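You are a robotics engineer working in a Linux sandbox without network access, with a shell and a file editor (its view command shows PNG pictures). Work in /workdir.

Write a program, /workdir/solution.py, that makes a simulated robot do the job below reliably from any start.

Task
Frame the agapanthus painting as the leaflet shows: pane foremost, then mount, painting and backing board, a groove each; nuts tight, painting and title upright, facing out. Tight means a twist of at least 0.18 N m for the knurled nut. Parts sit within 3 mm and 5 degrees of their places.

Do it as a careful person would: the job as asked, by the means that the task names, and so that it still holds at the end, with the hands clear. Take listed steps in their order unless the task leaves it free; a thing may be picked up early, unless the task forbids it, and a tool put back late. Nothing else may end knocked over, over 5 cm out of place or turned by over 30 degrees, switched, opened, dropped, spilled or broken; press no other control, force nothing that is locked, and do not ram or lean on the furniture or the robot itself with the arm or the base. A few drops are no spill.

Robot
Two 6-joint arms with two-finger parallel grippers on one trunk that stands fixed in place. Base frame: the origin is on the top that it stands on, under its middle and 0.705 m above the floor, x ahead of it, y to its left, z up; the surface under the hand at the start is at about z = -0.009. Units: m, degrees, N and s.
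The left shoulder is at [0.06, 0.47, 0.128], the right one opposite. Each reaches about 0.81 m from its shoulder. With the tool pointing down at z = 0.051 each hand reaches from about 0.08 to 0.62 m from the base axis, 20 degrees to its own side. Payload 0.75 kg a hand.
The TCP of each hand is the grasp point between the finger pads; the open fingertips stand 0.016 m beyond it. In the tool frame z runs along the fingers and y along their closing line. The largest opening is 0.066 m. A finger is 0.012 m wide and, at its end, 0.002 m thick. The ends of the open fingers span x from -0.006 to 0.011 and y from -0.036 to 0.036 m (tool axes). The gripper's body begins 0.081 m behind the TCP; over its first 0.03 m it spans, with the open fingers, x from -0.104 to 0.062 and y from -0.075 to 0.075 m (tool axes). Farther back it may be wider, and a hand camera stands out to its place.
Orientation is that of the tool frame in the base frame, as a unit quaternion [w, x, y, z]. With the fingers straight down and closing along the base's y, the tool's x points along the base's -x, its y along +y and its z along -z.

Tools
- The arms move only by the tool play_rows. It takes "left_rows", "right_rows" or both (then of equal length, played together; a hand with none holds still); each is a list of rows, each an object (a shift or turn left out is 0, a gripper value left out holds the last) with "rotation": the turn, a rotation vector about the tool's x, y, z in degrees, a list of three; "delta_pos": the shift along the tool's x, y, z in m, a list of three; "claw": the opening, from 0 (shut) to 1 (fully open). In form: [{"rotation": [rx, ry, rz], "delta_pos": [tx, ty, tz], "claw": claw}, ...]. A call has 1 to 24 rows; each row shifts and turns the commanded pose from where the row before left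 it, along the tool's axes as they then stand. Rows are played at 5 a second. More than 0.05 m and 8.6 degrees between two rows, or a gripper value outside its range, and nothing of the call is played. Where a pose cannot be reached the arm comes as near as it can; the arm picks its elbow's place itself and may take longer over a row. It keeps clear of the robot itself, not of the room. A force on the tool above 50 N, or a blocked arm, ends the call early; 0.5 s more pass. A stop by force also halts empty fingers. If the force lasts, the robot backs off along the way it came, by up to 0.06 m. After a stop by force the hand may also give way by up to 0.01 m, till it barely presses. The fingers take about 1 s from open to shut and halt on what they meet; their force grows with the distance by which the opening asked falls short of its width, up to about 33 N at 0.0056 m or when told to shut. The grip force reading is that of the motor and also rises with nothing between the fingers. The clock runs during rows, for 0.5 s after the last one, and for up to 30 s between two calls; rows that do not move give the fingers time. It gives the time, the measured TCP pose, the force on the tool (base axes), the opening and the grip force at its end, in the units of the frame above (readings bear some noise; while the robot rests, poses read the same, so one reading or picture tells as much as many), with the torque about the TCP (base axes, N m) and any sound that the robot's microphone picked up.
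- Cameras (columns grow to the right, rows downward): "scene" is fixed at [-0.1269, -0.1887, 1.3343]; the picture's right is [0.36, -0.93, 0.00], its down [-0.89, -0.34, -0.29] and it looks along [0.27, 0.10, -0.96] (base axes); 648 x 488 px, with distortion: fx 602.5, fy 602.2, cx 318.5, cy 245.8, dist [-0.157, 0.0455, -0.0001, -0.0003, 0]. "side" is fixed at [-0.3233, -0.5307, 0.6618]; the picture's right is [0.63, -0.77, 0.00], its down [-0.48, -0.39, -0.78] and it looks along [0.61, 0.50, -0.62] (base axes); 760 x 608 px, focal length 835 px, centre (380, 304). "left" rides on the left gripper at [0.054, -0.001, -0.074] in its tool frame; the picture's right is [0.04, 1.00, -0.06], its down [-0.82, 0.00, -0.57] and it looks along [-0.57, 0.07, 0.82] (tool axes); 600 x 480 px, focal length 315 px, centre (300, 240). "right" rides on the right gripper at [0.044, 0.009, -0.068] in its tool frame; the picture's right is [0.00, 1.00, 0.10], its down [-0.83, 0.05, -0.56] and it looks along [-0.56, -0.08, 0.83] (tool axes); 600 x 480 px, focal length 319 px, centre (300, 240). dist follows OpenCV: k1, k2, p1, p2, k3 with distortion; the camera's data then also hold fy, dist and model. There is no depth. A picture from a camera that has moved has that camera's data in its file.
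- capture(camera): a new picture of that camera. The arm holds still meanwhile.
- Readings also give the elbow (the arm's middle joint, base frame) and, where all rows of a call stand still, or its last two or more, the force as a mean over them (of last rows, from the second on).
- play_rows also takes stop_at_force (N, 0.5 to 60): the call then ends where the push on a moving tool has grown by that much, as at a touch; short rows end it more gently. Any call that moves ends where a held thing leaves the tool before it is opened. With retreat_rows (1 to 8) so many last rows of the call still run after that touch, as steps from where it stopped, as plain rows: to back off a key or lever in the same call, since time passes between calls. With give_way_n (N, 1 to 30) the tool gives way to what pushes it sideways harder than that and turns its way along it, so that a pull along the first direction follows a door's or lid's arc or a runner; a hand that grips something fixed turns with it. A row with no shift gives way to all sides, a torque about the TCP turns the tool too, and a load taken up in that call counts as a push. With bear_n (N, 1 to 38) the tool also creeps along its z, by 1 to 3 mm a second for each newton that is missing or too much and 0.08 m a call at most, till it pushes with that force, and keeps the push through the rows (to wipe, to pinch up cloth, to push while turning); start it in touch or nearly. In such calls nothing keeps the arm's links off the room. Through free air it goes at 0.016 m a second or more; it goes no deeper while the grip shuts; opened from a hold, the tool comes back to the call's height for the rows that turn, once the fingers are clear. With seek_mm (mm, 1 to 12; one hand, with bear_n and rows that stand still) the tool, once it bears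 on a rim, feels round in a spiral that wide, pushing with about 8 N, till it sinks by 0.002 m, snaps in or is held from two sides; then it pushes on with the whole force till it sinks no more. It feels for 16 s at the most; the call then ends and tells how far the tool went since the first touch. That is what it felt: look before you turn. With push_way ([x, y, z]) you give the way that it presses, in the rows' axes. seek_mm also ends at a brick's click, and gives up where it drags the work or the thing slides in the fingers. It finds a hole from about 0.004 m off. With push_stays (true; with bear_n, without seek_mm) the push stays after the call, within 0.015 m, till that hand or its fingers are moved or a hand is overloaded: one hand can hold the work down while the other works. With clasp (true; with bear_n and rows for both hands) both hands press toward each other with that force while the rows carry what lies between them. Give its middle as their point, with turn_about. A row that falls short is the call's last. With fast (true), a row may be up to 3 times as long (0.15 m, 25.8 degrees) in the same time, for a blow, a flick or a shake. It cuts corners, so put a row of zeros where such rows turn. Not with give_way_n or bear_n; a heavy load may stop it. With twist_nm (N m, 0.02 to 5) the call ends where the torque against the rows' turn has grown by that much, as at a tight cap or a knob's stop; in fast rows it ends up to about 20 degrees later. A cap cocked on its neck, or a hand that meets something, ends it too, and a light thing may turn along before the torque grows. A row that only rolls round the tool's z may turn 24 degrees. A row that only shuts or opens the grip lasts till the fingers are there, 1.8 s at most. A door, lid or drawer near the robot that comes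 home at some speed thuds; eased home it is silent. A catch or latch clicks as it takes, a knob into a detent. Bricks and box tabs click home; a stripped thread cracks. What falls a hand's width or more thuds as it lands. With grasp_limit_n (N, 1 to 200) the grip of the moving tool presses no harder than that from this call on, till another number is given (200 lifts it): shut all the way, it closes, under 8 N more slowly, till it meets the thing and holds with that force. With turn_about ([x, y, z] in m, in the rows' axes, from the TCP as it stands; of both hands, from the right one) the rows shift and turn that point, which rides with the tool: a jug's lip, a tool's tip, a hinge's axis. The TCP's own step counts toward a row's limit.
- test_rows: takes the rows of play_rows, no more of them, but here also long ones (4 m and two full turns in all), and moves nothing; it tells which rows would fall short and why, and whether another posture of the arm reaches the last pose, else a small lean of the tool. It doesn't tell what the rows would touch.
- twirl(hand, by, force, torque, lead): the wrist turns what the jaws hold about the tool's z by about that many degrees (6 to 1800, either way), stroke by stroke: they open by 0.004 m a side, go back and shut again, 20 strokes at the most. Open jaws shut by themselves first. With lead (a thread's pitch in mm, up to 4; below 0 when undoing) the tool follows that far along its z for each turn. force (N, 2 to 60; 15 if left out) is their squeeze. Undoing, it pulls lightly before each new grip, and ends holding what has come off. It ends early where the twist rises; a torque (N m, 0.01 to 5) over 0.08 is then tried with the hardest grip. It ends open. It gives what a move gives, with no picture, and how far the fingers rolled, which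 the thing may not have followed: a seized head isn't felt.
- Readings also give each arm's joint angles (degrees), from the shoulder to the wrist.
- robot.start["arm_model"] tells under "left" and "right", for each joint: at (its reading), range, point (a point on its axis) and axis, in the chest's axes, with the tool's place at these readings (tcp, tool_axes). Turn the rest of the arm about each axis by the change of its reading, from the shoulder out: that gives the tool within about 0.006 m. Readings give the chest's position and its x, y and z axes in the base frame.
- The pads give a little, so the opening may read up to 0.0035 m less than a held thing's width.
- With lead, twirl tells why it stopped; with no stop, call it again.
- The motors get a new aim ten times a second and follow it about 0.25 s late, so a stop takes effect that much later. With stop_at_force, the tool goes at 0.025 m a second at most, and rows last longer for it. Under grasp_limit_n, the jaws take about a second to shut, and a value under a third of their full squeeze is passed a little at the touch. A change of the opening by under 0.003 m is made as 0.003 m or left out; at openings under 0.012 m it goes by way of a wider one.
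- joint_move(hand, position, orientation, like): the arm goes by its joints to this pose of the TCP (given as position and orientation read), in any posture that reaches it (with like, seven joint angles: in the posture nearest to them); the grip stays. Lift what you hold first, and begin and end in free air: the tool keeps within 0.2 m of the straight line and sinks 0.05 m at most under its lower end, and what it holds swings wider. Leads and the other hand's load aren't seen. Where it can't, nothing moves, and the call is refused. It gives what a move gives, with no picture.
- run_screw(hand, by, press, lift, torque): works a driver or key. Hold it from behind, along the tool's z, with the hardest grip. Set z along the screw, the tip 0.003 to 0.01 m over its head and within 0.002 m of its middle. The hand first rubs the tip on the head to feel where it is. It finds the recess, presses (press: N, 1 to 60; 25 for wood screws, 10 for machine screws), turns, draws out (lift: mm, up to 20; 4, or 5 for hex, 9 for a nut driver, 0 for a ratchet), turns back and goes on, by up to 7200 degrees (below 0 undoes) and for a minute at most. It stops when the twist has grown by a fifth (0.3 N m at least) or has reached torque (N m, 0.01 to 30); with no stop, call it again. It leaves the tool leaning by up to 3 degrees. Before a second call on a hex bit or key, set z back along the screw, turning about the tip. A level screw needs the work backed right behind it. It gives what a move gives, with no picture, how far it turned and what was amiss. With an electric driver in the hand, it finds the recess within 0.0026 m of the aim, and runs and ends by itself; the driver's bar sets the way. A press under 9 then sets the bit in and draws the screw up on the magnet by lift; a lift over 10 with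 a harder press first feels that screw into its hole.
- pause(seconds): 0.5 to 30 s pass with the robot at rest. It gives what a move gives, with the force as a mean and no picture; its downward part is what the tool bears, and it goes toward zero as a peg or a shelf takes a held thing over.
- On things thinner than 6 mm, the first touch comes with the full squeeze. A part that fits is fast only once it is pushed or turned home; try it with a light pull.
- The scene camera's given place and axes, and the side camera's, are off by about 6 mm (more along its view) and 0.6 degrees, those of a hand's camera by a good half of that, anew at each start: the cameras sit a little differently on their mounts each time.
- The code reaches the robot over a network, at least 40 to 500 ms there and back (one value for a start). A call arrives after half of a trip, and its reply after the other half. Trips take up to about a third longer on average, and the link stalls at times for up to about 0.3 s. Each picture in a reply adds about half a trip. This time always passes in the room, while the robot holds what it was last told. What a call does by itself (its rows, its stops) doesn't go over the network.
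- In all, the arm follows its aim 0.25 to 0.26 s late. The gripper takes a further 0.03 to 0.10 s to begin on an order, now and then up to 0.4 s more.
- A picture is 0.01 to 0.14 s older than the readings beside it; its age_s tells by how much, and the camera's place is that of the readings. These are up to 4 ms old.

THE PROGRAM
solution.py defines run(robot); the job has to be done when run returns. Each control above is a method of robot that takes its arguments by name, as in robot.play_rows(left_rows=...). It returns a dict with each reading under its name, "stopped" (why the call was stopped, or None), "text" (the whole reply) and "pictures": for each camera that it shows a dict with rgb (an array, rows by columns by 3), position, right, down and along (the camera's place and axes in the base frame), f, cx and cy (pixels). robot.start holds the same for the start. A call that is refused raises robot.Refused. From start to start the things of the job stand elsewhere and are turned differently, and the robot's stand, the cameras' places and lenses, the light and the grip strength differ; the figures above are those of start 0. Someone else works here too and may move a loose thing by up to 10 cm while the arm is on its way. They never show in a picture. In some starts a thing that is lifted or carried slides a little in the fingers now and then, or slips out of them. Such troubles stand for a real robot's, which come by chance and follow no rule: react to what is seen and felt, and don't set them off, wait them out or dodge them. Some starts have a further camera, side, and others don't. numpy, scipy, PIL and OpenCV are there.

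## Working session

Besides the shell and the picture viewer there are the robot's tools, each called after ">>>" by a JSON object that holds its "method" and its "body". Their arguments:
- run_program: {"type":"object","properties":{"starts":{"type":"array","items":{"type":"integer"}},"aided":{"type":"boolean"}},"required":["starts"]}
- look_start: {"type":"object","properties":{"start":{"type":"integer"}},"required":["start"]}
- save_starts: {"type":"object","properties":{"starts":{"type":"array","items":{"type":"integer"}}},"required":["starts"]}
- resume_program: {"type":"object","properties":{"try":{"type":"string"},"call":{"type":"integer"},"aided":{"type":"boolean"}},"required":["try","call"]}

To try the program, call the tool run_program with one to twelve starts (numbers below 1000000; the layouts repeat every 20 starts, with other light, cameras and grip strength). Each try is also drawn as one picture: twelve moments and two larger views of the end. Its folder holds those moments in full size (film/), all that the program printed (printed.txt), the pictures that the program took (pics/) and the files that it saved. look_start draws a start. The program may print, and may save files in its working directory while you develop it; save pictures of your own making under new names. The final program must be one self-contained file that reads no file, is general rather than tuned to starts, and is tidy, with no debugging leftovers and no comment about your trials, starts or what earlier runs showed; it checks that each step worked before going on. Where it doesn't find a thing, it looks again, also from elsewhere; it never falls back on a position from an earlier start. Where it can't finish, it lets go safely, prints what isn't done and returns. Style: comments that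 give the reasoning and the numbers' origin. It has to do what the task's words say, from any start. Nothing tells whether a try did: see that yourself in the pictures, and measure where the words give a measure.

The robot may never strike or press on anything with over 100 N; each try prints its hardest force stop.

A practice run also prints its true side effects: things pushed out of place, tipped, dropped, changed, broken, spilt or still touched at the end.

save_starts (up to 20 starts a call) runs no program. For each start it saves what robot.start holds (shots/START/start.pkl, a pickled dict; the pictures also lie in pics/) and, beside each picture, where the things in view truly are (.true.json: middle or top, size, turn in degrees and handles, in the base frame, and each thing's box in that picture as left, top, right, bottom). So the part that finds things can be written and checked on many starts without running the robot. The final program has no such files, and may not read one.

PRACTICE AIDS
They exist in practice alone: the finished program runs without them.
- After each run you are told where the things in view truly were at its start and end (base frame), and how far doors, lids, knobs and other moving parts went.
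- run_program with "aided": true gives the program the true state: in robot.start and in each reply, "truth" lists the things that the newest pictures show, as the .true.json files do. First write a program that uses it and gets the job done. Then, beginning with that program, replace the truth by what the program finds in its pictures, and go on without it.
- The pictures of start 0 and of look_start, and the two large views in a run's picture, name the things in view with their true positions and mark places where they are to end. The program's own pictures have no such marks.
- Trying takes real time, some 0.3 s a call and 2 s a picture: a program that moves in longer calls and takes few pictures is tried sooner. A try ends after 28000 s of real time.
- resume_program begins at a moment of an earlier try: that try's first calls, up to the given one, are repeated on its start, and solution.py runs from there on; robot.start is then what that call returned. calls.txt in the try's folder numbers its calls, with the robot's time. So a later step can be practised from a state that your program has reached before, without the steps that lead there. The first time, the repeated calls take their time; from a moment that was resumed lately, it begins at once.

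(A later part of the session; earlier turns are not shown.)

```bash
cd /workdir && cat src/g_*.py src/h_*.py
```

```text
# ---------------------------------------------------------------------------------- bench

# The robot's own stand, as (middle, half size): the mast's foot, the mast, and under each arm
# a plate and a turret.
FIXTURES = [((0, 0, 0.04), (0.056, 0.056, 0.065)), ((-0.1, 0, 0.4), (0.125, 0.03, 0.3))]
FIXTURES += [((0, y, 0), (0.16, 0.11, 0.012)) for y in both(0.47)]
FIXTURES += [((-0.01, y, 0.06), (0.13, 0.055, 0.08)) for y in both(0.47)]
# The arms stay over the table: beyond its far edge and its ends stand a wall and furniture.
FIXTURES += [((0.95, 0, 0.5), (0.2, 1, 0.5)), ((0.3, 0.93, 0.3), (1, 0.2, 0.3)),
             ((0.3, -0.93, 0.3), (1, 0.2, 0.3))]
NUDGED = spread((5, 5, 0.05), (0.02, 0.02, 3))      # a loose thing that may have been touched
IN_SLOT = spread((1.5, 0.8, 0.3), (3, 0.1, 0.4))    # a plate leans in its slot either way
STOCK = {'left rack': [('pane', -RACK_SLOT_Y, RACK_FLOOR), ('painting', RACK_SLOT_Y, RACK_FLOOR)],
         'right rack': [('mount', -RACK_SLOT_Y, RACK_FLOOR),
                        ('backing board', RACK_SLOT_Y, RACK_FLOOR)],
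         'holder': [('title', 0, HOLDER_FLOOR)]}


class Bench:
    """The robot, its cameras and all that is known of the things before it."""

    def __init__(self, robot):
        self.robot, self.estimate = robot, Estimate()
        self.table = Body(self.estimate, None, shift(z=-0.005), spread((0, 0, 6), 0))
        self.things = {name: Thing(self.estimate, name) for name in SHAPES}
        self.frame = self.things['frame']
        self.arms = {side: Arm(self, side) for side in SIDE}
        self.cameras = {side: arm.camera for side, arm in self.arms.items()}
        self.cameras['scene'] = Body(self.estimate, None,
                                     camera_pose(robot.start['pictures']['scene']),
                                     spread((5, 5, 12), 0.5))
        self.leaflet = None     # the pose of its lower edge

    def call(self, control, **arguments):
        reply = getattr(self.robot, control)(**arguments)
        for arm in self.arms.values():
            arm.read(reply)
        return reply

    def other(self, arm):
        return next(other for other in self.arms.values() if other is not arm)

    def riders(self, body):
        return [thing for thing in self.things.values() if thing.parent is body]

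    def known(self):
        def placed(body):
            return placed(body.parent) if isinstance(body, Thing) else body is not None

        return [thing for thing in self.things.values() if placed(thing)]

    def boxes(self, without=()):
        """(pose, half size) of the leaflet and of all known things."""
        boxes = []
        if self.leaflet is not None:    # up to 0.47 m wide and 0.29 m high, leaning some 20 degrees
            boxes.append((self.leaflet @ turn(X, -17 * DEG) @ shift(0, 0.09, 0.1), (0.25, 0.1, 0.21)))
        for thing in self.known():
            if thing not in without:
                pose = thing.pose()
                boxes += [(pose @ shift(*(low + high) / 2), (high - low) / 2)
                          for low, high in thing.shape.boxes * self.estimate.size()]
        return boxes

    def room(self, arm=None, without=()):
        """What stands in the way; for a given arm, the other arm too."""
        boxes = [(shift(*middle), half) for middle, half in FIXTURES]
        boxes += self.boxes([*without, arm and arm.load()])
        if not all(self.things[name].parent for name in ('frame',) + RACKS):
            boxes.append((shift(0.35, 0, 0), (0.3, 0.36, 0.175)))   # a tall thing may be anywhere
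        if self.leaflet is None:
            far = max([0.38] + [thing.middle()[X] for thing in self.known()]) + 0.08
            boxes.append((shift(far) @ turn(Y, 17 * DEG) @ shift(0.1, 0, 0.1), (0.1, 0.6, 0.21)))
        return Room(boxes, [self.other(arm).balls()] if arm else [], self.table.pose()[Z, 3])

    # Going places.

    def park(self, arm):
        """Draw the arm in beside the work, out of the scene camera's and the other arm's way."""
        q = np.array([25 * SIDE[arm.side], -32, 105, 0, 95, 0]) * DEG
        if np.abs(arm.q - q).max() > 4 * DEG:
            arm.travel(q)

    def go(self, arm, q, opening=None):
        """Travel to a posture; the other arm makes way if it has to."""
        other = self.other(arm)
        if arm.gap(q, Room([], [other.balls()], -1)) < TRAVEL_GAP or arm.route(q) is None:
            self.park(other)
        arm.travel(q, opening)

    def viewpoints(self, arm, target, distances, room):
        """Clear postures in which the hand's camera has target above its fingers, and the
        camera's pose in each."""
        random, count = np.random.default_rng(0), 4000
        tools = (pointing_down(random.uniform(-180, 180, count) * DEG,
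                               random.uniform(-50, 95, count) * DEG)
                 @ turn(X, random.normal(0, 20 * DEG, count)))
        ahead = random.uniform(*distances, (count, 1, 1)) * [0, -0.2, 0.98]
        tools[:, :3, 3] = target - carry(tools @ arm.camera.on_parent(), ahead)[:, 0]
        postures = arm.joints(tools)
        postures = postures[joint_room(postures) > 3 * DEG]
        postures = postures[arm.gap(postures, room) > TRAVEL_GAP + 3 * arm.doubt()]
        return postures, arm.pose_at(postures) @ arm.camera.on_parent()

    def go_to_any(self, arm, postures, costs):
        """Travel to the cheapest of these postures that can be got to; gives its index or None."""
        for index in np.argsort(costs)[:15:3]:
            if np.isfinite(costs[index]) and arm.route(postures[index]) is not None:
                arm.travel(postures[index], None if arm.load() else MAX_OPENING)
                return index
        return None

    # Looking.

    def picture(self, camera):
        data = self.robot.capture(camera=camera)['pictures'][camera]
        balls = [arm.balls(on_tool=hand_balls(arm.opening)) for arm in self.arms.values()]
        return Picture(data, self.cameras[camera], [np.concatenate(part) for part in zip(*balls)])

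    def look(self, *cameras):
        """Take pictures and fit all known things to them."""
        look, known = Look(self.estimate, [self.picture(name) for name in cameras]), self.known()
        look.align([thing for thing in known
                    if not thing.shape.clear and not isinstance(thing.parent, Arm)], known)
        for thing in sorted(known, key=lambda thing: (
                thing.parent is not self.table, thing.shape.clear,
                -sum(marks.count for marks in look.marks([thing], ())))):
            look.follow(thing, known)
        return look

    def stand_at(self, thing, picture, pose):
        """Put a thing on the table where a top view of this picture has it."""
        thing.put(self.table, NUDGED, lambda x: self.table.pose(x) @ inv(self.table.pose()) @ pose)
        thing.loosen(spread((40, 40, 0), (0, 0, 5)))
        ends = np.array([[thing.shape.low[X], 0, 0.016], [thing.shape.high[X], 0, 0.016]])
        seen = carry(picture.view(thing), ends)

        def moved(x):
            pixels = picture.project(carry(picture.view(thing, x), ends)) - picture.project(seen)
            return pixels.reshape(x.shape[:-1] + (4,))

        doubt = 4 * MM + 0.05 * thing.shape.high[X]
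        self.estimate.constrain(moved, np.full(4, doubt * picture.focal[X] / seen[:, Z].mean()))
        # A stand comes with its plates; which sheet is which is told later, from nearby.
        for name, y, z in STOCK.get(thing.name, ()):
            self.stand_in(self.things[name], thing, y, z)

    def slot_darkness(self, picture, y):
        """How much darker than its banks the frame's base is where the title's slot would be."""
        points = np.stack(np.meshgrid(np.linspace(-22, 22, 12), y + np.array([-7, -1, 0, 1, 7]),
                                      BASE_TOP), -1)[:, :, 0] * MM
        colours, seen = picture.colours(carry(self.frame.stretched(), points))
        eye = inv(picture.view(self.frame))[:3, 3]
        if seen.mean() < 0.8 or ray_hits(eye, points[2], self.frame.shape.boxes).any():
            return 0.15         # halfway between a plain base and a slot
        grey = np.median(colours.mean(2), axis=1) + 1
        return 1 - grey[1:4].min() / grey[[0, 4]].min()

    def find_near(self, thing, look):
        """Search for a large thing within some 10 cm of where it was."""
        before, base = self.estimate.snapshot(), thing.base
        for angle in (0, 20 * DEG, -20 * DEG):
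            thing.base = base @ turn(Z, angle)
            thing.loosen(spread((45, 45, 0), (0, 0, 10)))
            if look.fit(thing, self.known(), 0.7):
                thing.put(self.table, NUDGED)
                return True
            self.estimate.restore(before)
        thing.base = base
        return False

    def find(self, thing, look):
        """Search a whole picture for a thing that stands on the table."""
        picture = look.picture
        riders = self.riders(thing)
        was, thing.parent = heading(thing.pose()), None
        candidates, room = TopView(self, picture).candidates(thing), Room(self.boxes(), [], -1)
        before = self.estimate.snapshot()

        def attempt(pose):
            self.estimate.restore(before)
            self.stand_at(thing, picture, pose)
            look.fit(thing, self.known())
            stands_free = room.gaps(thing.middle()[None], 0.8 * thing.shape.high[Y])[0] > 0
            return stands_free * (look.fits[thing] or 0)

        qualities = []
        for pose in candidates:
            qualities.append(attempt(pose))
            if qualities[-1] > 0.8:
                break
        if max(qualities, default=0) < GOOD_FIT:
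            self.estimate.restore(before)
            thing.parent = None
            return False
        pose = candidates[np.argmax(qualities)]
        attempt(pose)
        # The title's slot tells the frame's front. Once parts are in it, they may hide the slot.
        if thing is self.frame and (
                abs(wrap(heading(pose) - was)) > np.pi / 2 if riders else
                self.slot_darkness(picture, -TITLE_Y) > self.slot_darkness(picture, TITLE_Y)):
            attempt(pose @ turn(Z, np.pi))
        thing.loosen(NUDGED / 2)
        return True

    def stand_in(self, plate, stand, y, z):
        plate.home = Seat(stand, (0, y, z), mouth=stand.shape.high[Z] / MM - z, slack=IN_SLOT)
        plate.home.receive(plate)


# --------------------------------------------------------------------------------- survey

class Watch:
    """An arm that looks at some points, each time from where that tells most that is new."""

    def __init__(self, arm, points, distances=(0.13, 0.26), keep_clear=(), face=None):
        self.arm, self.points, self.distances = arm, np.array(points), distances
        self.face = face                        # the normal of a plate, not to be seen edge on
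        self.keep_clear = list(keep_clear)      # balls: where the other arm is going to be
        self.information = np.tile(np.eye(3) / (2 * MM) ** 2, (len(self.points), 1, 1))

    def move(self):
        """Go to the next viewpoint; tells whether there was one."""
        arm, room = self.arm, self.arm.bench.room(self.arm)
        scene = Room(arm.bench.boxes([arm.bench.other(arm).load()]), list(room.balls), room.floor)
        room.balls += self.keep_clear
        postures, cameras = arm.bench.viewpoints(arm, self.points.mean(0), self.distances, room)
        if not len(postures):
            return False
        seen = carry(inv(cameras), self.points)
        right, down = seen[..., X] / seen[..., Z], seen[..., Y] / seen[..., Z]
        # The picture is free above the fingers, and between them.
        shown = (np.abs(right) < 0.8) & (np.abs(down + 0.15) < 0.45) & (seen[..., Z] > 0.06)
        shown &= (down < -0.15) | (np.abs(right) < 0.22)
        shown &= ~np.array([scene.hides(camera[:3, 3], self.points) for camera in cameras])
        rays = self.points - cameras[:, None, :3, 3]
        lengths = norm(rays, axis=2)[..., None, None]
        if self.face is not None:
            shown &= np.abs(rays @ self.face) > 0.35 * norm(rays, axis=2)
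        across = np.eye(3) - rays[..., None] * rays[..., None, :] / lengths ** 2
        totals = self.information + shown[..., None, None] * across / (lengths / 500) ** 2
        costs = np.sqrt(np.einsum('nkii,i->nk', inv(totals), [1, 1, 0.1])).mean(1) / MM
        costs += 0.04 * norm(postures - arm.q, axis=1)
        index = arm.bench.go_to_any(arm, postures, np.where(shown.any(1), costs, np.inf))
        if index is not None:
            self.information = totals[index]
        return index is not None

    def looks(self, count):
        """Looks from so many viewpoints, as far as there are any."""
        for _ in range(count):
            if not self.move():
                return
            yield self.arm.bench.look(self.arm.side)


def look_from(arm, way, point, distances):
    """A look at a point, as nearly as may be from that way; None if out of reach."""
    postures, cameras = arm.bench.viewpoints(arm, point, distances, arm.bench.room(arm))
    ways = cameras[:, :3, 3] - point
    costs = norm(ways / norm(ways, axis=1, keepdims=True) - np.divide(way, norm(way)), axis=1)
    if arm.bench.go_to_any(arm, postures, costs + 0.02 * norm(postures - arm.q, axis=1)) is None:
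        return None
    return arm.bench.look(arm.side)


def search(bench, things):
    """Find things on the table: by the scene camera, else by going over it with the hands'."""
    for arm in bench.arms.values():
        bench.park(arm)
    look = bench.look('scene')
    if bench.leaflet is None:
        bench.leaflet = TopView(bench, look.picture, 0).leaflet()
    missing = [thing for thing in things if not bench.find(thing, look)]
    for y, x, arm in itertools.product((0.25, 0.07), (0.33, 0.15, 0.48), bench.arms.values()):
        if missing and not arm.load():
            look = look_from(arm, UP, np.array([x, y * SIDE[arm.side], 0]), (0.28, 0.42))
            missing = [thing for thing in missing if not (look and bench.find(thing, look))]
            bench.park(arm)
    if missing:
        raise Trouble('not to be seen: ' + ', '.join(thing.name for thing in missing))


def recover(bench, thing, seats):
    """Find a lost part: it may have dropped into its seat or back into its stand, or lie about."""
    for seat in filter(None, (thing.home, seats[0])):
        seat.receive(thing)
        arm = min(bench.arms.values(), key=lambda arm: norm(shoulder(arm.side) - thing.middle()))
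        bench.park(bench.other(arm))
        top, face = thing.at(0, 0, thing.shape.high[Z] / MM + 2)[:3, 3], thing.pose()[:3, Y]
        looks = list(Watch(arm, [top], face=face).looks(2))
        if looks and all(look.confirms(thing, 0.75) for look in looks):
            return
        thing.parent = None
    if thing.name not in LOOSE:
        raise Trouble(f'the {thing.name} is neither in its stand nor in the frame')
    search(bench, [thing])


# How the sheets look against the table, as logarithms: blue over red, red over green (doubled)
# and brightness (a third, as it changes with the shade). The pane is nearly the table itself.
SHEET_LOOKS = {'mount': (0.8, -0.7, -0.33), 'backing board': (-0.33, 0.36, -0.2),
               'painting': (0.1, -0.06, 0.09), 'pane': (0.05, -0.14, -0.1)}


def face_colours(picture, plate, half_x, zs):
    """Logarithms of red, green and blue over a part of a plate's face, less the table's."""
    points = np.stack(np.meshgrid(np.linspace(-half_x, half_x, 60), 0, np.linspace(*zs, 15)), -1)
    colours, seen = picture.colours(carry(plate.stretched(), points.reshape(-1, 3) * MM))
    table = np.median(picture.rgb[np.isinf(picture.robot_depth)], axis=0)
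    return np.log((colours[seen] + 8) / (table + 8)).T


def tell_sheets_apart(bench):
    """Seen from over a rack's middle, neither of its sheets hides the other."""
    slots, looks = [], []
    for arm, name in zip(bench.arms.values(), RACKS):
        rack = bench.things[name]
        look = look_from(arm, UP, rack.middle(), (0.25, 0.32))
        for sheet, y, z in STOCK[name]:
            colours = look and face_colours(look.picture, bench.things[sheet], 72, (91, 102))
            if colours is None or not colours.size:
                raise Trouble(f'the sheets in the {name} cannot be seen')
            red, green, blue = colours
            slots.append((rack, y, z))
            looks.append(np.median([blue - red, 2 * (red - green), colours.mean(0) / 3], axis=1))
    order = min(itertools.permutations(SHEETS),
                key=lambda names: norm(np.subtract([SHEET_LOOKS[name] for name in names], looks)))
    for name, slot in zip(order, slots):
        bench.stand_in(bench.things[name], *slot)


def survey(bench):
    """Find all things, tell the sheets apart and learn the errors of both arms."""
    things = bench.things
    search(bench, [things[name] for name in ('frame',) + RACKS + ('holder', 'rail') + NUTS])
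    tell_sheets_apart(bench)
    for arm, rack in zip(bench.arms.values(), RACKS):
        bench.park(bench.other(arm))
        points = [things[rack].at(0, 0, RACK_TOP + 5), bench.frame.at(0, 0, POST_TOP)]
        list(Watch(arm, [point[:3, 3] for point in points], (0.22, 0.34)).looks(3))
```

```bash
cd /workdir && cat src/i_*.py
```

```text
# ------------------------------------------------------------------------------- planning

LIFT = 45                   # mm: parts are taken from straight above, and lifted so far
NUT_LIFT = 24               # mm: that brings the fingertips over a nut on its stud
POST_LIFT = 75              # mm: the same for a post of the frame
WORKABLE, EASY = 0.25, 0.55     # see ease()
SEATED = spread((0.6, 0.4, 2.5), 0.4)   # the play of a part in the frame


class Hold:
    """The ways to grip a kind of part, in mm and degrees: where the fingertips may go (in its
    axes), how the tool may be turned and leant, how wide the part is there, how far its ends
    reach from its middle, and how exactly it has to be aimed."""

    def __init__(self, xs, y, z, yaws, tilts, best_tilt, width, opening, reach=0,
                 tolerance=spread((0.45, 0.55, 1.2), (1.5, 0.6, 0.3)), pad=PAD_MIDDLE):
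        xs, yaws, tilts = np.array(list(itertools.product(xs, yaws, tilts)), float).T
        # The fingertip is 9 mm wide; z is meant for its lower corner.
        self.tips = np.c_[xs, y + 0 * xs, z + 4.5 * np.abs(np.sin(tilts * DEG))]
        self.turns = pointing_down(yaws * DEG, tilts * DEG) @ shift(-pad, 0, -FINGERTIP)
        self.width, self.opening = width * MM, opening * MM
        self.best_tilt, self.reach, self.tolerance = best_tilt, reach, tolerance

    def dislike(self, grasps):
        """Off its middle a part turns in the fingers more easily."""
        xs, tilts = carry(grasps, FINGERTIP * UP)[:, X] / MM, np.arcsin(grasps[:, Z, X]) / DEG
        return 0.25 * (xs / 50) ** 2 + 0.1 * ((tilts - self.best_tilt) / 30) ** 2


# Leant by 35 degrees, the hand's camera looks straight down.
SHEET_HOLD = Hold(range(-45, 46, 15), 0, SHEET_TOP - 24, (0, 180), range(-30, 66, 6), 30,
                  width=3, opening=26, reach=SHEET_X)
NUT_HOLD = Hold([0], 0, 4, range(0, 360, 20), (0, 15, 30, 42, 54), 0, width=2 * NUT_RADIUS,
                opening=46, tolerance=spread((0.5, 0.5, 1.2), (1.5, 1.5, 20)), pad=0)
HOLDS = {
    **dict.fromkeys(SHEETS, SHEET_HOLD), **dict.fromkeys(NUTS, NUT_HOLD),
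    'rail': Hold(range(-45, 46, 15), 0, 4, (0, 180), range(-30, 61, 6), 30,
                 width=2 * RAIL_Y, opening=56, reach=STUD_X),
    # Across its faces the gripper's body would meet the frame, so the title is held by its ends.
    'title': Hold([0], 0, 11.5, (90, 270), range(-60, 61, 3), 39, width=2 * TITLE_X, opening=66,
                  reach=TITLE_X, tolerance=spread((0.5, 0.4, 1.2), (1.5, 1, 0.5))),
    # Dragged by its top the frame would tip, so a post is held as low as the fingers reach.
    'frame': Hold((-80, 80), STUD_Y, 80, (0, 180), range(4, 61, 8), 40,
                  width=POST_Y[1] - POST_Y[0], opening=60),
}


class Seat:
    """A place for a part: a point (mm) of its stand, and a pose from there. Heights above it,
    in mm: where the part enters (0 on the table), is let go, and is clear to be carried."""

    def __init__(self, stand, point=(0, 0, 0), turned=np.eye(4), mouth=0.0, let_go=0.0,
                 clear=LIFT, slack=SEATED):
        self.stand, self.point, self.turned = stand, np.array(point, float), turned
        self.mouth, self.let_go, self.clear, self.slack = mouth, let_go, clear, slack

    def pose(self, height=0.0, x=None):
        offset = self.stand.estimate.scaled(self.point + height * UP, x)
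        return self.stand.pose(x) @ offset @ self.turned

    def posture(self, arm, grasp, height):
        """The posture that holds the part so high over its place."""
        straight = min(height, self.mouth or height)
        pose = self.pose(straight)
        return raised(arm.joints(pose @ grasp), pose[:3, 3], arm.side, (height - straight) * MM)

    def receive(self, thing):
        """Take it that the thing has been let go here."""
        thing.put(self.stand, self.slack, lambda x: self.pose(0, x))

    def miss(self, thing):
        """How far the thing's corners are from their places; a nut may be turned any way."""
        corners = np.array(list(itertools.product(*zip(thing.shape.low, thing.shape.high))))
        corners[:, :2] *= thing.shape is not NUT
        return norm(carry(thing.pose(), corners) - carry(self.pose(), corners), axis=1).max()


def frame_seats(frame, name, end=0):
    """Where a part belongs in the frame; one without a front may go in either way round."""
    either_way = turn(Z, np.array([0, np.pi]))
    if name in SHEETS:
        # The fingers stay above the other sheets, so this one slides the last bit by itself.
        return [Seat(frame, (0, GROOVE_Y[name], GROOVE_FLOOR), turned, POST_TOP - GROOVE_FLOOR, 27,
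                     STUD_TOP - GROOVE_FLOOR + 15)
                for turned in either_way[:1 if name == 'painting' else 2]]
    if name == 'rail':
        return [Seat(frame, (0, STUD_Y, POST_TOP), turned, STUD_TOP - POST_TOP, clear=55)
                for turned in either_way]
    if name == 'title':
        return [Seat(frame, (0, TITLE_Y, TITLE_FLOOR), mouth=BASE_TOP - TITLE_FLOOR, clear=35,
                     slack=spread((0.6, 0.4, 1.5), (3, 0.4, 0.4)))]
    return [Seat(frame, (end * STUD_X, STUD_Y, STUD_TOP - LEAD_IN), turned, LEAD_IN, clear=30)
            for turned in turn(Z, np.arange(0, 360, 40) * DEG)]


def table_seat(bench, pose):
    return Seat(bench.table, turned=shift(*pose[:2, 3]) @ turn(Z, heading(pose)), slack=NUDGED)


def grasps_of(thing):
    """The tool's poses, in the thing's axes, that there are to choose from."""
    if isinstance(thing.parent, Arm):
        return inv(thing.on_parent())[None]
    return thing.estimate.scaled(HOLDS[thing.name].tips) @ HOLDS[thing.name].turns


def ease(arm, q, opening, room):
    """How well the arm passes each row of postures: 0 at the limit, and 1 with 12 degrees left
    in each joint, 4 mm round the fingers' ends and 20 mm round the rest."""
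    result = np.minimum(joint_room(q).min(1) / (12 * DEG), 1)
    result[np.abs(np.diff(q, axis=1)).max((1, 2)) > 40 * DEG] = -9      # a joint would flip over
    gaps = room.gaps(*arm.balls(q[result > 0], hand_balls(opening))).min(1)
    gaps = np.minimum(gaps[:, :TIP_BALLS].min(1) / (4 * MM), gaps[:, TIP_BALLS:].min(1) / (20 * MM))
    result[result > 0] = np.minimum(result[result > 0], gaps)
    return result


def ease_of_taking(bench, thing, pose=None, lift=LIFT):
    """For each arm and grasp, the ease of taking the thing where it is, or at another pose."""
    if pose is None and isinstance(thing.parent, Arm):
        return np.array([[1.0 if arm is thing.parent else -9] for arm in bench.arms.values()])
    pose = upright(thing.pose() if pose is None else pose)
    poses = np.array([shift(z=share * lift * MM) @ pose for share in (0, 0.5, 1)])
    tools, room = poses @ grasps_of(thing)[:, None], bench.room(without=[thing])
    return np.array([ease(arm, arm.joints(tools), HOLDS[thing.name].opening, room)
                     for arm in bench.arms.values()])


def ease_of_putting(bench, thing, seats):
    """For each seat, arm and grasp, the ease of putting the thing there."""
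    grasps, room = grasps_of(thing), bench.room(without=[thing])

    def postures(seat, arm):
        heights = seat.let_go, (seat.let_go + seat.mouth) / 2, seat.mouth, seat.clear
        return np.stack([seat.posture(arm, grasps, height) for height in heights], 1)

    return np.array([[ease(arm, postures(seat, arm), HOLDS[thing.name].opening, room)
                      for arm in bench.arms.values()] for seat in seats])


def ease_of_screwing(bench, nut, seat):
    """For each arm and grasp; the hand has to stand plumb to roll the nut round."""
    plumb = grasps_of(nut)[:, Z, Z] < -0.999
    return np.where(plumb, ease_of_taking(bench, nut, seat.pose(), NUT_LIFT), -9)


class Plan:
    """The best arm, grasp and seat for bringing a thing to one of these seats."""

    def __init__(self, bench, thing, seats):
        self.thing, self.hold, grasps = thing, HOLDS[thing.name], grasps_of(thing)
        taking, putting = ease_of_taking(bench, thing), ease_of_putting(bench, thing, seats)
        least = np.minimum(taking, putting)
        scores = least + 0.1 * (taking + putting) + (least > WORKABLE) - self.hold.dislike(grasps)
        seat, arm, grasp = best = np.unravel_index(scores.argmax(), scores.shape)
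        self.seat, self.arm, self.grasp = seats[seat], list(bench.arms.values())[arm], grasps[grasp]
        self.ease = least[best]


def footprint_gaps(room, thing, poses):
    """The clearance round a thing's lowest part, if it stood at each of these poses."""
    low, high = thing.shape.boxes[0] * thing.estimate.size()
    rim = np.array(outline(*np.c_[low, high][:2], 8 * MM))
    points = np.linspace(rim[:, 0], rim[:, 1], 14).reshape(-1, 3)
    return room.gaps(carry(poses, points), 0, floor=False).min(-1)


def relay_plan(bench, thing, seats):
    """The plan that sets a thing down where a hand can take it anew for its seat, or None."""
    random, room = np.random.default_rng(0), bench.room(without=[thing])
    taking, putting = ease_of_taking(bench, thing), ease_of_putting(bench, thing, seats).max(0)
    spots = [table_seat(bench, shift(x, y) @ turn(Z, yaw))
             for x, y, yaw in random.uniform((0.08, -0.36, -np.pi), (0.5, 0.36, np.pi), (900, 3))]
    best, best_ease = None, WORKABLE
    for spot in spots:
        if best_ease < 0.8 and footprint_gaps(room, thing, spot.pose()) > 25 * MM:
            there = ease_of_taking(bench, thing, spot.pose())
            least = min(np.minimum(taking, there).max(), np.minimum(there, putting).max())
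            if least > best_ease:
                best, best_ease = spot, least
    return best and Plan(bench, thing, [best])


def transfer_plan(bench, thing, seats):
    """Straight to a seat if that is workable; else to where the thing can be taken anew."""
    plans = [Plan(bench, thing, seats)]
    if plans[0].ease < WORKABLE and thing.name in LOOSE:
        plans.append(relay_plan(bench, thing, seats))
    elif plans[0].ease <= 0 and isinstance(thing.parent, Arm):
        plans.append(Plan(bench, thing, [thing.home]))
    plan = max(filter(None, plans), key=lambda plan: plan.ease)
    if plan.ease <= 0:
        raise Trouble(f'no hand can bring the {thing.name} to its place')
    return plan


def outlook(bench, thing, seats, least=-np.inf):
    """How easily the thing can be fitted where the frame stands, if that is above least.
    A plate keeps its grasp all the way; the other parts may be set down and taken anew."""
    result = ease_of_screwing(bench, thing, seats[0]).max() if thing.shape is NUT else 1
    if result > least and thing.parent is not bench.frame:
        taking, putting = ease_of_taking(bench, thing), ease_of_putting(bench, thing, seats[:2])
        if thing.name in LOOSE:
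            taking = taking.max()
        result = min(result, np.minimum(taking, putting).max())
    return result


def drag_tools(poses, grasps):
    """The tool's poses for each grasp: coming on, dragging the frame through poses, going off."""
    tools, off = poses @ grasps[..., None, :, :], shift(z=-POST_LIFT * MM)
    return np.concatenate([tools[..., :1, :, :] @ off, tools, tools[..., -1:, :, :] @ off], -3)


def drag_plan(bench, thing, seats):
    """The arm, the grasp and the poses for the shortest drag of the frame after which the thing
    is easy to fit, or else for the one that helps most. None if none helps."""
    frame, random = bench.frame, np.random.default_rng(0)
    start, base, grasps = upright(frame.pose()), frame.base, grasps_of(frame)
    grasps = grasps[grasps[:, X, Z] * grasps[:, X, 3] < 0]      # those from outside
    room = bench.room(without=[frame] + bench.riders(frame))
    # Between the racks only moves along the frame's own axes pass, so these are drawn more
    # often (the cube), and a turn may be left till late. It counts by the way of the frame's ends.
    moves = random.normal(size=(2000, 3)) ** 3
    moves *= np.linspace(0.015, 0.22, len(moves))[:, None] / norm(moves, axis=1, keepdims=True)
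    shares = np.linspace(0, 1, 9)
    least_gaps = np.minimum(footprint_gaps(room, frame, start) + (5 * shares - 2) * MM, 10 * MM)
    best, best_outlook = None, outlook(bench, thing, seats) + 0.1
    for (x, y, arc), delay in zip(moves, itertools.cycle((1, 1, 3))):
        poses = np.array([start @ shift(share * x, share * y) @ turn(Z, share ** delay * arc / 0.11)
                          for share in shares])
        if (footprint_gaps(room, frame, poses) < least_gaps).any():
            continue
        eases = np.array([ease(arm, arm.joints(drag_tools(poses, grasps)), HOLDS['frame'].opening,
                               room) for arm in bench.arms.values()])
        if eases.max() < WORKABLE + 0.15:
            continue
        frame.base = inv(bench.table.pose()) @ poses[-1] @ inv(start) @ bench.table.pose() @ base
        after, frame.base = outlook(bench, thing, seats, best_outlook), base
        if after > best_outlook:
            scores = eases - HOLDS['frame'].dislike(grasps)
            arm, grasp = np.unravel_index(scores.argmax(), scores.shape)
            best, best_outlook = (list(bench.arms.values())[arm], grasps[grasp], poses), after + 0.03
            if after > EASY + 0.15:
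                break
    return best
```

```bash
cd /workdir && cat src/j_*.py src/k_*.py; cat dev/hook.py dev/t_all.py dev/lg.sh
```

```text
# ------------------------------------------------------------------------------- handling

HOVER = 3.0                 # mm over the mouth, while aiming
IN_PLACE = 2.5 * MM         # a little inside the 3 mm that the task allows
# How a part may shift when the fingers shut, or slide later: mostly along the pads.
IN_GRIP = spread((2, 0.5, 2.5), (0.8, 3.5, 0.8))


class Transfer:
    """Carries out a plan: takes the thing, brings it over its seat and puts it in."""

    def __init__(self, plan):
        self.arm, self.thing, self.seat = plan.arm, plan.thing, plan.seat
        self.hold, self.grasp, self.bench = plan.hold, plan.grasp, plan.arm.bench
        self.ends = np.outer((-1, 1), (self.hold.reach, 0, 0)) * MM     # they meet the mouth first
        self.watch = None

    def run(self):
        if self.thing.parent is not self.arm:
            self.take()
        check_frame(self.bench)
        self.bench.go(self.arm, self.posture(self.seat.clear))
        try:
            self.approach()
            if self.seat.mouth:
                self.enter()
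                self.lower()
            else:
                self.set_down()
        except Trouble:
            self.arm.rise(max(self.seat.clear - self.seat.mouth - self.height(), 1) * MM)
            raise
        self.release()

    # Taking.

    def grasping(self, height):
        """The tool's pose so high over the grasp. A leaning plate is gripped upright."""
        pose, tip = self.thing.pose(), carry(self.grasp, FINGERTIP * UP)
        lean = carry(pose, tip) - carry(upright(pose), tip)
        return shift(*lean + height * MM * UP) @ upright(pose) @ self.grasp

    def take(self):
        arm, thing = self.arm, self.thing
        self.bench.go(arm, arm.joints(self.grasping(LIFT)), self.hold.opening)
        self.bench.look(arm.side)
        try:
            # At 22 mm the fingertips are about level with the thing's top: the last look.
            arm.glide(self.grasping(22))
            arm.settle(self.grasping(22), spread(1.5, 1.5))
            if not self.bench.look(arm.side).confirms(thing):
                thing.parent = None
                raise Trouble(f'the {thing.name} is not seen where it was')
            if norm((self.grasping(22) - arm.pose())[:2, 3]) > 6 * MM:
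                raise Trouble(f'the {thing.name} is seen beside the fingers')
            arm.glide(self.grasping(1.5), 6 * MM)
            arm.settle(self.grasping(0), spread(1, 1), tries=8)
            arm.grip(0)
            self.check_grip()
            thing.put(arm, IN_GRIP, pivot=self.grasp)
        finally:
            arm.rise(LIFT * MM)
        self.check_grip()

    def check_grip(self):
        arm, opening = self.arm, self.arm.opening
        if not arm.holds(self.hold.width):
            self.thing.parent = None
            arm.grip(self.hold.opening)
            raise Trouble(f'the fingers stood {opening / MM:.1f} mm apart, '
                          f'which is not the width of the {self.thing.name}')

    # Aiming.

    def posture(self, height):
        return self.seat.posture(self.arm, inv(self.thing.on_parent()), height)

    def offsets(self, x=None):
        """Where the part's two ends are, from where they enter the mouth."""
        relative = inv(self.seat.pose(self.seat.mouth, x)) @ self.thing.pose(x)
        return carry(relative, self.ends) - self.ends

    def height(self):
        return self.offsets()[:, Z].mean() / MM

    def doubt(self):
        return norm(self.bench.estimate.slopes(lambda x: self.offsets(x)[..., :2])[1], axis=1).max()

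    def measure(self, doubt=0.5 * MM):
        """Look with both hands' cameras until the part's place against its seat is sure."""
        self.thing.loosen(IN_GRIP / 5)
        for _ in range(4):
            self.check_grip()
            look = self.bench.look(*SIDE)
            if look.confirms(self.thing, 0.7) and (
                    not self.seat.mouth or look.confirms(self.seat.stand) and self.doubt() < doubt):
                return
            self.watch.move()
        raise Trouble(f'the {self.thing.name} cannot be made out over its place')

    def hover(self, height, slack=1.0):
        in_hand = self.thing.on_parent()
        goal = self.arm.pose_at(self.posture(self.seat.mouth + height)) @ in_hand
        self.arm.settle(goal, slack * self.hold.tolerance, in_hand)

    def nod(self, height):
        """Move by the shoulder alone to so many mm over the mouth; gives the height reached."""
        rise = (height - self.height()) * MM
        rises = np.linspace(0, rise, 2 + int(abs(rise) / (8 * MM)))[1:]
        self.arm.follow(raised(self.arm.q, self.thing.pose()[:3, 3], self.arm.side, rises), False)
        return self.height()

    def approach(self):
        """Bring the idle hand's camera near, out of the part's way, and come down to the seat."""
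        arm, seat = self.arm, self.seat
        swept = [arm.balls(self.posture(height)) for height in np.linspace(0, seat.clear, 6)]
        half = self.thing.shape.high[Z] / 2 / MM
        points = [carry(seat.pose(seat.mouth + height), self.ends) for height in (0, half)]
        self.watch = Watch(self.bench.other(arm), np.vstack(points), keep_clear=swept,
                           face=seat.pose()[:3, Y] if self.hold.reach else None)
        self.watch.move()
        self.measure(1.5 * MM)
        self.nod(10)
        self.hover(9, 2.5)

    def aim(self):
        self.hover(HOVER, 1.5)
        self.measure()
        self.hover(HOVER)

    # Putting.

    def enter(self):
        """Dip into the mouth. The joints stray by about half a millimetre on the way, so the part
        may come down on the rim instead; the soft arm then stays high, pressing a few newtons."""
        for attempt in range(12):
            if attempt % 3 == 2:
                self.watch.move()
            self.aim()
            height = self.nod(-5)
            if -3 < height < -1:
                height = self.nod(-7)
            if height < -3:
                self.nod(-9)
                self.measure(MM)
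                offsets = self.offsets()
                if offsets[:, Z].max() < -3 * MM and np.abs(offsets[:, :2]).max() < 3 * MM:
                    return
            self.nod(HOVER + 1)
            self.thing.loosen(IN_GRIP / 2)
        raise Trouble(f'the {self.thing.name} does not go in')

    def lower(self):
        arm, seat = self.arm, self.seat
        for _ in range(3):
            if self.height() < seat.let_go - seat.mouth + 3:
                return
            arm.glide(seat.pose(seat.let_go) @ inv(self.thing.on_parent()), 6 * MM, learn=False)
            self.measure(2 * MM)
        raise Trouble(f'the {self.thing.name} sticks on its way down')

    def set_down(self):
        self.aim()
        self.nod(-1.5)

    def release(self):
        arm, thing, seat = self.arm, self.thing, self.seat
        arm.grip(self.hold.width + 14 * MM)
        seat.receive(thing)
        arm.rise(LIFT * MM)
        looks = itertools.chain([self.bench.look(*SIDE)], self.watch.looks(3))
        if not any(look.confirms(thing) for look in looks):
            thing.parent = None
            raise Trouble(f'the {thing.name} is not seen where it was let go')


# The twist is read from the wrist's motor, with some 0.02 N m of noise; the task asks for 0.18.
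# From about 0.4 N m on, the frame itself would turn on the table.
TIGHT = 0.25
SNUG = 0.09                 # a nut that runs free shows no twist at all
FREE_RUN = 4.5 * 360 * DEG  # 5.9 mm of stud lie between the thread's start and the rail


class Screwing:
    """Runs a nut down its stud by strokes of the wrist, with the hand plumb, and tightens it."""

    def __init__(self, bench, nut, seat):
        self.bench, self.nut, self.hold = bench, nut, HOLDS[nut.name]
        self.seat = Seat(bench.frame, (*seat.point[:2], POST_TOP + RAIL_TOP),
                         slack=spread((0.2, 0.2, 3), 0.3))
        strokes = {arm: self.stroke_of(arm) for arm in bench.arms.values()}
        self.arm, self.stroke = max(strokes.items(), key=lambda item: len(item[1]))
        self.idle_twists = []       # read on free turns forward: the wrist's own friction

    def plumb(self, yaw, height=0):
        """With the fingertips 4 mm over the rail, the pads are on the nut all its way down."""
        return shift(*self.seat.pose(4 + height)[:3, 3] + FINGERTIP * UP) @ pointing_down(yaw)

    def stroke_of(self, arm):
        """The longest run of postures over the nut, 10 degrees of roll apart, that are clear."""
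        q = arm.joints(np.array([self.plumb(0, height) for height in (NUT_LIFT + 5, 0)]))
        q = np.tile(q, (31, 1, 1))
        q[..., 5] = np.arange(-150, 151, 10)[:, None] * DEG
        clear = ease(arm, q, self.hold.opening, self.bench.room(without=[self.nut])) > 0.1
        runs = [list(run) for good, run in itertools.groupby(range(31), clear.item) if good]
        return q[max(runs, key=len, default=[]), 0]

    def run(self):
        arm = self.arm
        if len(self.stroke) < 10:
            raise Trouble(f'no hand can turn the {self.nut.name} there')
        first, last = self.stroke[[0, -1], 5]
        # Pictures from two ends of a half turn tell where the wrist's axis truly is.
        self.bench.go(arm, self.stroke[:19][-1], self.hold.opening)
        self.bench.look(arm.side)
        arm.roll(first)
        self.bench.look(arm.side)
        try:
            arm.glide(self.plumb(heading(arm.pose()), 2), 6 * MM)
            for _ in range(12 * 36 // len(self.stroke)):    # twice the turns that it should take
                if self.run_down(first, last) and self.tighten(first):
                    break
            else:
                raise Trouble(f'the {self.nut.name} does not come tight')
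        finally:
            self.let_go()
            arm.rise(NUT_LIFT * MM)
        self.check_seating()

    def let_go(self):
        """The frame slides more easily than the arm gives way, so it has followed the hand."""
        self.arm.grip(self.hold.opening)
        self.bench.frame.loosen(NUDGED / 2)

    def take_hold(self, angle):
        """Grip the nut anew at this roll."""
        arm = self.arm
        self.let_go()
        arm.regain_command()
        arm.roll(angle - 5 * DEG)
        self.seat.receive(self.nut)
        if not self.bench.look(arm.side).confirms(self.bench.frame):
            raise Trouble('the frame is not seen where it was')
        arm.settle(self.plumb(heading(arm.pose())), spread((0.5, 0.5, 1), (1, 1, 20)), tries=8)
        arm.roll(angle)
        self.idle_twists.append(arm.twist)
        arm.grip(0)
        self.check_hold()

    def check_hold(self):
        if not self.arm.holds(self.hold.width):
            raise Trouble(f'the {self.nut.name} is not felt between the fingers')

    def run_down(self, first, last):
        """One stroke; tells whether the nut has come snug. The frame would turn before the
        robot's own stop on twist acts, so the last turn is made in steps, feeling after each."""
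        arm, nut = self.arm, self.nut
        self.take_hold(first)
        while arm.q[5] < last - 3 * DEG:
            step = min(max(FREE_RUN - nut.turned, 12 * DEG), 100 * DEG, last - arm.q[5])
            self.turn(step)
            if self.twist() > SNUG:
                return True
            self.idle_twists.append(arm.twist)
        return False

    def turn(self, angle):
        arm = self.arm
        if angle > 2 * DEG:
            stopped = arm.roll(arm.q[5] + angle)
        else:       # from the last command, so that the wrist stays wound up
            stopped = arm.send([arm.command + angle * np.eye(6)[5]])
        self.nut.turned += angle
        self.check_hold()
        if stopped:
            raise Trouble(f'the turn of the {self.nut.name} was stopped: {stopped}')

    def twist(self):
        return self.arm.twist - np.median(self.idle_twists)

    def tighten(self, angle):
        """Wind the soft wrist up in small steps, until two readings in a row are high enough.
        The pads may creep round the nut at first, so they take hold anew every 14 degrees.
        Gives False if the nut turns out to run free still."""
        arm = self.arm
        for _ in range(6):
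            self.take_hold(angle)
            twists = [0]
            while arm.command[5] < angle + 14 * DEG or twists[-1] > TIGHT:
                self.turn(np.interp(twists[-1], (SNUG, TIGHT + SNUG), (2, 0.3)) * DEG)
                twists.append(self.twist())
                if min(twists[-2:]) > TIGHT:
                    return True
            if np.mean(twists[-4:]) < SNUG / 2:
                break
            angle = arm.q[5]
        return False

    def check_seating(self):
        """A nut that binds on its way down would feel tight as well."""
        self.nut.put(self.bench.frame, self.seat.slack / 2, lambda x: self.seat.pose(0, x))
        seen = [look.confirms(self.nut)
                for look in Watch(self.arm, [self.seat.pose(NUT_TOP + 2)[:3, 3]]).looks(2)]
        if not any(seen) or self.seat.miss(self.nut) > IN_PLACE:
            raise Trouble(f'the {self.nut.name} feels tight, but is not seen down on the rail')


def drag_frame(arm, grasp, poses):
    """Draw the frame through these poses by one post."""
    bench, frame, hold = arm.bench, arm.bench.frame, HOLDS['frame']
    off = shift(z=-POST_LIFT * MM)
    bench.park(bench.other(arm))
    bench.go(arm, arm.joints(poses[0] @ grasp @ off), hold.opening)
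    seen = bench.look(arm.side).confirms(frame)
    if not seen or norm((frame.pose() @ grasp - poses[0] @ grasp)[:3, 3]) > 10 * MM:
        raise Trouble('the frame is not seen where it was')
    try:
        arm.glide(upright(frame.pose()) @ grasp)
        arm.settle(upright(frame.pose()) @ grasp, spread(1.5, 1), tries=5)
        arm.grip(0)
        if not arm.holds(hold.width):
            raise Trouble('the post is not felt between the fingers')
        # Against the frame's friction the soft arm trails by some 13 mm and 3 degrees. So it is
        # led by what it was last seen to trail, in the table's plane.
        lead = np.zeros(6)
        for pose in [*poses[1:], poses[-1], poses[-1]]:
            stopped = arm.glide(pose @ from_vector(lead) @ grasp, 6 * MM, learn=False)
            trail = to_vector(inv(arm.pose() @ inv(grasp)) @ pose) * [1, 1, 0, 0, 0, 1]
            lead = np.clip(lead + 0.6 * trail, -spread(20, 6), spread(20, 6))
            table_seat(bench, arm.pose() @ inv(grasp)).receive(frame)
            if stopped:
                raise Trouble(f'the frame does not slide: {stopped}')
    finally:
        arm.follow(arm.q, learn=False)      # unwind, or the hand would spring aside as it opens
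        arm.grip(hold.opening)
        arm.glide(arm.pose() @ off)
    bench.look(arm.side)


def check_frame(bench):
    """Someone may have moved the frame, which no arm is to run into."""
    look = bench.look('scene')
    if look.fits[bench.frame] is not None and not look.confirms(bench.frame):
        if not bench.find_near(bench.frame, look):
            bench.frame.parent = None
        raise Trouble('the frame is not seen where it was')


# ------------------------------------------------------------------------------------ job

class Job:
    """Fits the parts one by one. Each step is chosen afresh from what is known, so after any
    trouble the work simply goes on from where things now are."""

    def __init__(self, robot):
        self.bench = Bench(robot)
        self.fitted = {}        # for each part that is done, its seat

    def run(self):
        bench, things = self.bench, self.bench.things
        survey(bench)
        for name in SHEETS + ('rail',):
            self.fit(things[name])
        for nut, end in self.nuts_and_studs():
            self.fit(nut, end)
        self.fit(things['title'])

    def nuts_and_studs(self):
        """Each nut with the stud that it gets to best. The handier nut goes first, as the frame
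        may have to be drawn aside for the other."""
        bench = self.bench
        nuts = sorted((bench.things[name] for name in NUTS),
                      key=lambda nut: -ease_of_taking(bench, nut).max())
        return max((list(zip(nuts, ends)) for ends in ((1, -1), (-1, 1))), key=lambda pairs: sum(
            max(Plan(bench, nut, frame_seats(bench.frame, nut.name, end)).ease, 0)
            for nut, end in pairs))

    def fit(self, thing, end=0):
        seats = frame_seats(self.bench.frame, thing.name, end)
        for attempt in range(10):
            try:
                self.step(thing, seats, EASY if attempt == 0 else WORKABLE + 0.1)
            except Trouble as trouble:
                print(f'{thing.name}: {trouble}')
            if thing in self.fitted:
                return
        raise Trouble(f'the {thing.name} could not be fitted')

    def step(self, thing, seats, wanted_ease):
        """Do the next thing that brings this part nearer to being done."""
        bench = self.bench
        if bench.frame.parent is None:
            search(bench, [bench.frame])
        if thing.parent is None:
            recover(bench, thing, seats)
        held, in_frame = isinstance(thing.parent, Arm), thing.parent is bench.frame
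        seat = min(seats, key=lambda seat: seat.miss(thing))
        if in_frame and thing.shape is not NUT and seat.miss(thing) < IN_PLACE:
            self.fitted[thing] = seat
            return
        for arm in bench.arms.values():
            bench.park(arm)
        check_frame(bench)
        cramped = not held and outlook(bench, thing, seats) < wanted_ease
        drag = cramped and drag_plan(bench, thing, seats)
        if drag:
            drag_frame(*drag)
        elif in_frame and thing.shape is NUT:
            screwing = Screwing(bench, thing, seat)
            screwing.run()
            self.fitted[thing] = screwing.seat
        else:
            Transfer(transfer_plan(bench, thing, seats)).run()

    def leave(self):
        """Put back what is still held, and take the hands away."""
        for arm in self.bench.arms.values():
            try:
                self.bench.park(arm)
            except Trouble as trouble:
                print(trouble)


def run(robot):
    job = Job(robot)
    try:
        job.run()
    except Trouble as trouble:
        print(f'Stopped: {trouble}')
    job.leave()
    undone = [name for name in SHEETS + ('rail',) + NUTS + ('title',)
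              if job.bench.things[name] not in job.fitted]
    print('Not done: ' + ', '.join(undone) if undone else 'The painting is framed.')


import pickle, time, os, traceback
class Rec:
    def __init__(s, robot):
        s.r = robot; s.start = robot.start; s.Refused = robot.Refused
        s.f = open('rec.pkl', 'wb'); pickle.dump(('start', {}, robot.start), s.f); s.n = 0; s.last = robot.start; s.truth=[]
    def __getattr__(s, name):
        def call(**kw):
            out = getattr(s.r, name)(**kw); s.n += 1
            if name!='capture': s.last = out
            s.truth=out.get('truth',[])
            pickle.dump((name, kw, out), s.f); s.f.flush()
            if out.get('stopped'): LOG('STOP',name,out['stopped'])
            if 'ound' in out.get('text','').replace('round','').replace('found',''): LOG('SOUND',[l for l in out['text'].split('\n') if 'ound' in l])
            return out
        return call
np.set_printoptions(precision=1,suppress=True,linewidth=200)
_log=open('log.txt','w'); R=None
def LOG(*a): print('%3d %5.0f'%(R.n,R.last.get('clock',0)),*a,file=_log,flush=True)
def overlay(b,L,k=1): return np.hstack([overlay1(b,L,p,k) for p in L.pictures])
def overlay1(b,L,p,k):
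    im=cv2.resize(p.rgb[:,:,::-1],None,fx=k,fy=k,interpolation=cv2.INTER_CUBIC); im=(255*(im/255.)**0.75).astype(np.uint8)
    for t in b.known():
        m=Marks(p,t,b.known())
        for u,g,s in zip(m.pixels,m.tangents,m.spans):
            a,c=[tuple((((u+.5+e*g*s*.15)*k-.5)*16).astype(int).tolist()) for e in(1,-1)]
            cv2.line(im,a,c,(0,255,0) if L.confirms(t) else (0,0,255),1,cv2.LINE_AA,4)
    return im
def bodies(b): return {'table':b.table,**b.things,**{'cam '+k:v for k,v in b.cameras.items()},**{'arm '+k:v for k,v in b.arms.items()}}
def dump(b):
    B=bodies(b); name={id(v):k for k,v in B.items()}
    return dict(x=b.estimate.x.copy(),cov=b.estimate.cov.copy(),leaflet=b.leaflet,
        B={k:{**{f:(v.__dict__[f]) for f in('base','slack','pivot','q','opening','command','command_known','lag') if f in v.__dict__},**({'parent':name.get(id(v.parent))} if hasattr(v,'parent') else {})} for k,v in B.items()})
def undump(b,d):
    B=bodies(b); b.estimate.restore((d['x'],d['cov'])); b.leaflet=d['leaflet']
    for k,v in d['B'].items():
        B[k].__dict__.update(v)
        if 'parent' in v: B[k].parent=B.get(v['parent'])
def short(t): return t.name[:4] if 'rack' not in t.name else t.name[0]+'rck'
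_look=Bench.look; _st=open('states.pkl','wb')
def look(self,*cameras):
    pickle.dump((R.n+1,cameras,dump(self)),_st); _st.flush()
    p=_look(self,*cameras)
    LOG('look',''.join(c[0] for c in cameras),' '.join('%s %d'%(short(t),q*99) for t,q in p.fits.items() if q is not None))
    cv2.imwrite('o%03d.jpg'%R.n,overlay(self,p,2)); return p
Bench.look=look
def traced(cls,name,fmt=lambda *a,**k:''):
    f=getattr(cls,name)
    def g(*a,**k):
        t=time.process_time(); n=R.n
        try: r=f(*a,**k)
        except Trouble as e: LOG(name,fmt(*a,**k),'TROUBLE',e); raise
        LOG(name,fmt(*a,**k),'->','%.3f'%r if isinstance(r,float) else r if isinstance(r,(bool,str,np.bool_)) else '','(%d calls %.1fs)'%(R.n-n,time.process_time()-t)); return r
    setattr(cls,name,g)
traced(Bench,'find',lambda s,t,p:t.name+' %s'%p.fits.get(t))
traced(Arm,'travel',lambda s,q,*a:s.side[0]+' %s'%np.round(q/DEG).astype(int))
traced(Arm,'settle',lambda s,g,t,w=np.eye(4),**k:s.side[0]+' %s'%(to_vector(inv(g)@s.pose()@w)/spread(1,1)))
def TR(*names): return [(t['name'][:9],t['centre'],t['yaw'],t['tilt']) for t in R.truth if any(n in t['name'] for n in names)]
def resumed0(robot,d,n,first=None):
    global R
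    R=Rec(robot); R.start=pickle.load(open(f'/workdir/runs/{first or d}/rec.pkl','rb'))[2]; b=Bench(R)
    undump(b,pickle.load(open(f'/workdir/runs/{d}/ck{n}.pkl','rb'))); return b
import copyreg
def save_job(j):
    r=j.bench.robot; j.bench.robot=None
    def flat(s): return s and dict(s.__dict__,stand=[k for k,v in bodies(j.bench).items() if v is s.stand][0])
    pickle.dump(dict(dump(j.bench),fitted={t.name:flat(s) for t,s in j.fitted.items()},home={n:flat(t.home) for n,t in j.bench.things.items()}),open('ck%d.pkl'%R.n,'wb')); j.bench.robot=r
def resumed(robot,d,n):
    b=resumed0(robot,d,n); j=Job.__new__(Job); j.bench=b; D=pickle.load(open(f'/workdir/runs/{d}/ck{n}.pkl','rb'))
    def seat(f): return f and Seat(**dict(f,stand=bodies(b)[f['stand']]))
    j.fitted={b.things[k]:seat(v) for k,v in D.get('fitted',{}).items()}
    for k,v in D.get('home',{}).items(): b.things[k].home=seat(v)
    return j
_step=Job.step
def step(j,t,seats,w):
    LOG('=====',t.name); save_job(j)
    try: _step(j,t,seats,w)
    except Trouble as e: LOG('!!!!! TROUBLE',e); raise
    if t in j.fitted: LOG('DONE',t.name,'miss %.1f'%(j.fitted[t].miss(t)/MM))
Job.step=step
def P3(T): return '(%.0f %.0f %.0f)'%(T[0,3]/MM,T[1,3]/MM,heading(T)/DEG)
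def mmdeg(T): return to_vector(T)/spread(1,1)
def inhand(s): return mmdeg(s.grasp@s.thing.on_parent()) if s.thing.parent is s.arm else None
traced(Transfer,'__init__',lambda s,p:'PLAN %s %s ease %.2f tilt %.0f %s'%(p.thing.name,p.arm.side,p.ease,np.arcsin(p.grasp[Z,X])/DEG,'' if p.seat.stand is s.bench.frame else 'RELAY '+P3(p.seat.pose())))
traced(Transfer,'take',lambda s:'w %.1f'%(s.arm.opening/MM))
traced(Transfer,'measure',lambda s,*a:'%s d %.2f in %s'%((s.offsets()/MM).ravel(),s.doubt()/MM,inhand(s)))
traced(Transfer,'nod',lambda s,h:'%g %s'%(h,(s.offsets()/MM).ravel()))
traced(Transfer,'release',lambda s:mmdeg(inv(s.seat.pose())@s.thing.pose()))
traced(Screwing,'check_seating',lambda s:mmdeg(inv(s.seat.pose())@s.nut.pose())[:3])
traced(Screwing,'take_hold',lambda s,a:'%.0f w %.1f n %d frame %s'%(a/DEG,s.arm.opening/MM,len(s.stroke),P3(s.bench.frame.pose())))
_lg=Screwing.let_go
def let_go(s): LOG('  twist',' '.join('%.0f:%.2f'%x for x in TW[-14:])); _lg(s)
Screwing.let_go=let_go
TW=[]
_send=Arm.send
def send(a,*p,**k):
    r=_send(a,*p,**k); TW.append((a.q[5]/DEG,a.twist)); return r
Arm.send=send
_grip=Arm.grip
def grip(a,*p,**k): TW.clear(); return _grip(a,*p,**k)
Arm.grip=grip
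_drag=drag_frame
def drag_frame(a,g,poses):
    try: _drag(a,g,poses)
    finally: LOG('DRAG',a.side,P3(poses[0]),'to',P3(poses[-1]),'got',P3(a.bench.frame.pose()))
_run=run
def run(robot):
    global R
    R=Rec(robot)
    try: _run(R)
    except Exception: print(traceback.format_exc()[-600:])
    LOG('cpu %.0f'%time.process_time())

#!/bin/sh
# lg.sh RUN FROM TO [exclude]
awk -v a=$2 -v b=$3 '$1>=a && $1<=b' /workdir/runs/$1/log.txt | grep -Ev "${4:-travel}" | sed 's/  */ /g; s/\[ /[/g; s/ calls [0-9.]*s//; s/-> True//; s/-0\. /0 /g; s/\. / /g' | sed "s,; the commanded pose.*,,; s,play_rows stopped ,,; s, -> (, (," | cut -c1-170
```

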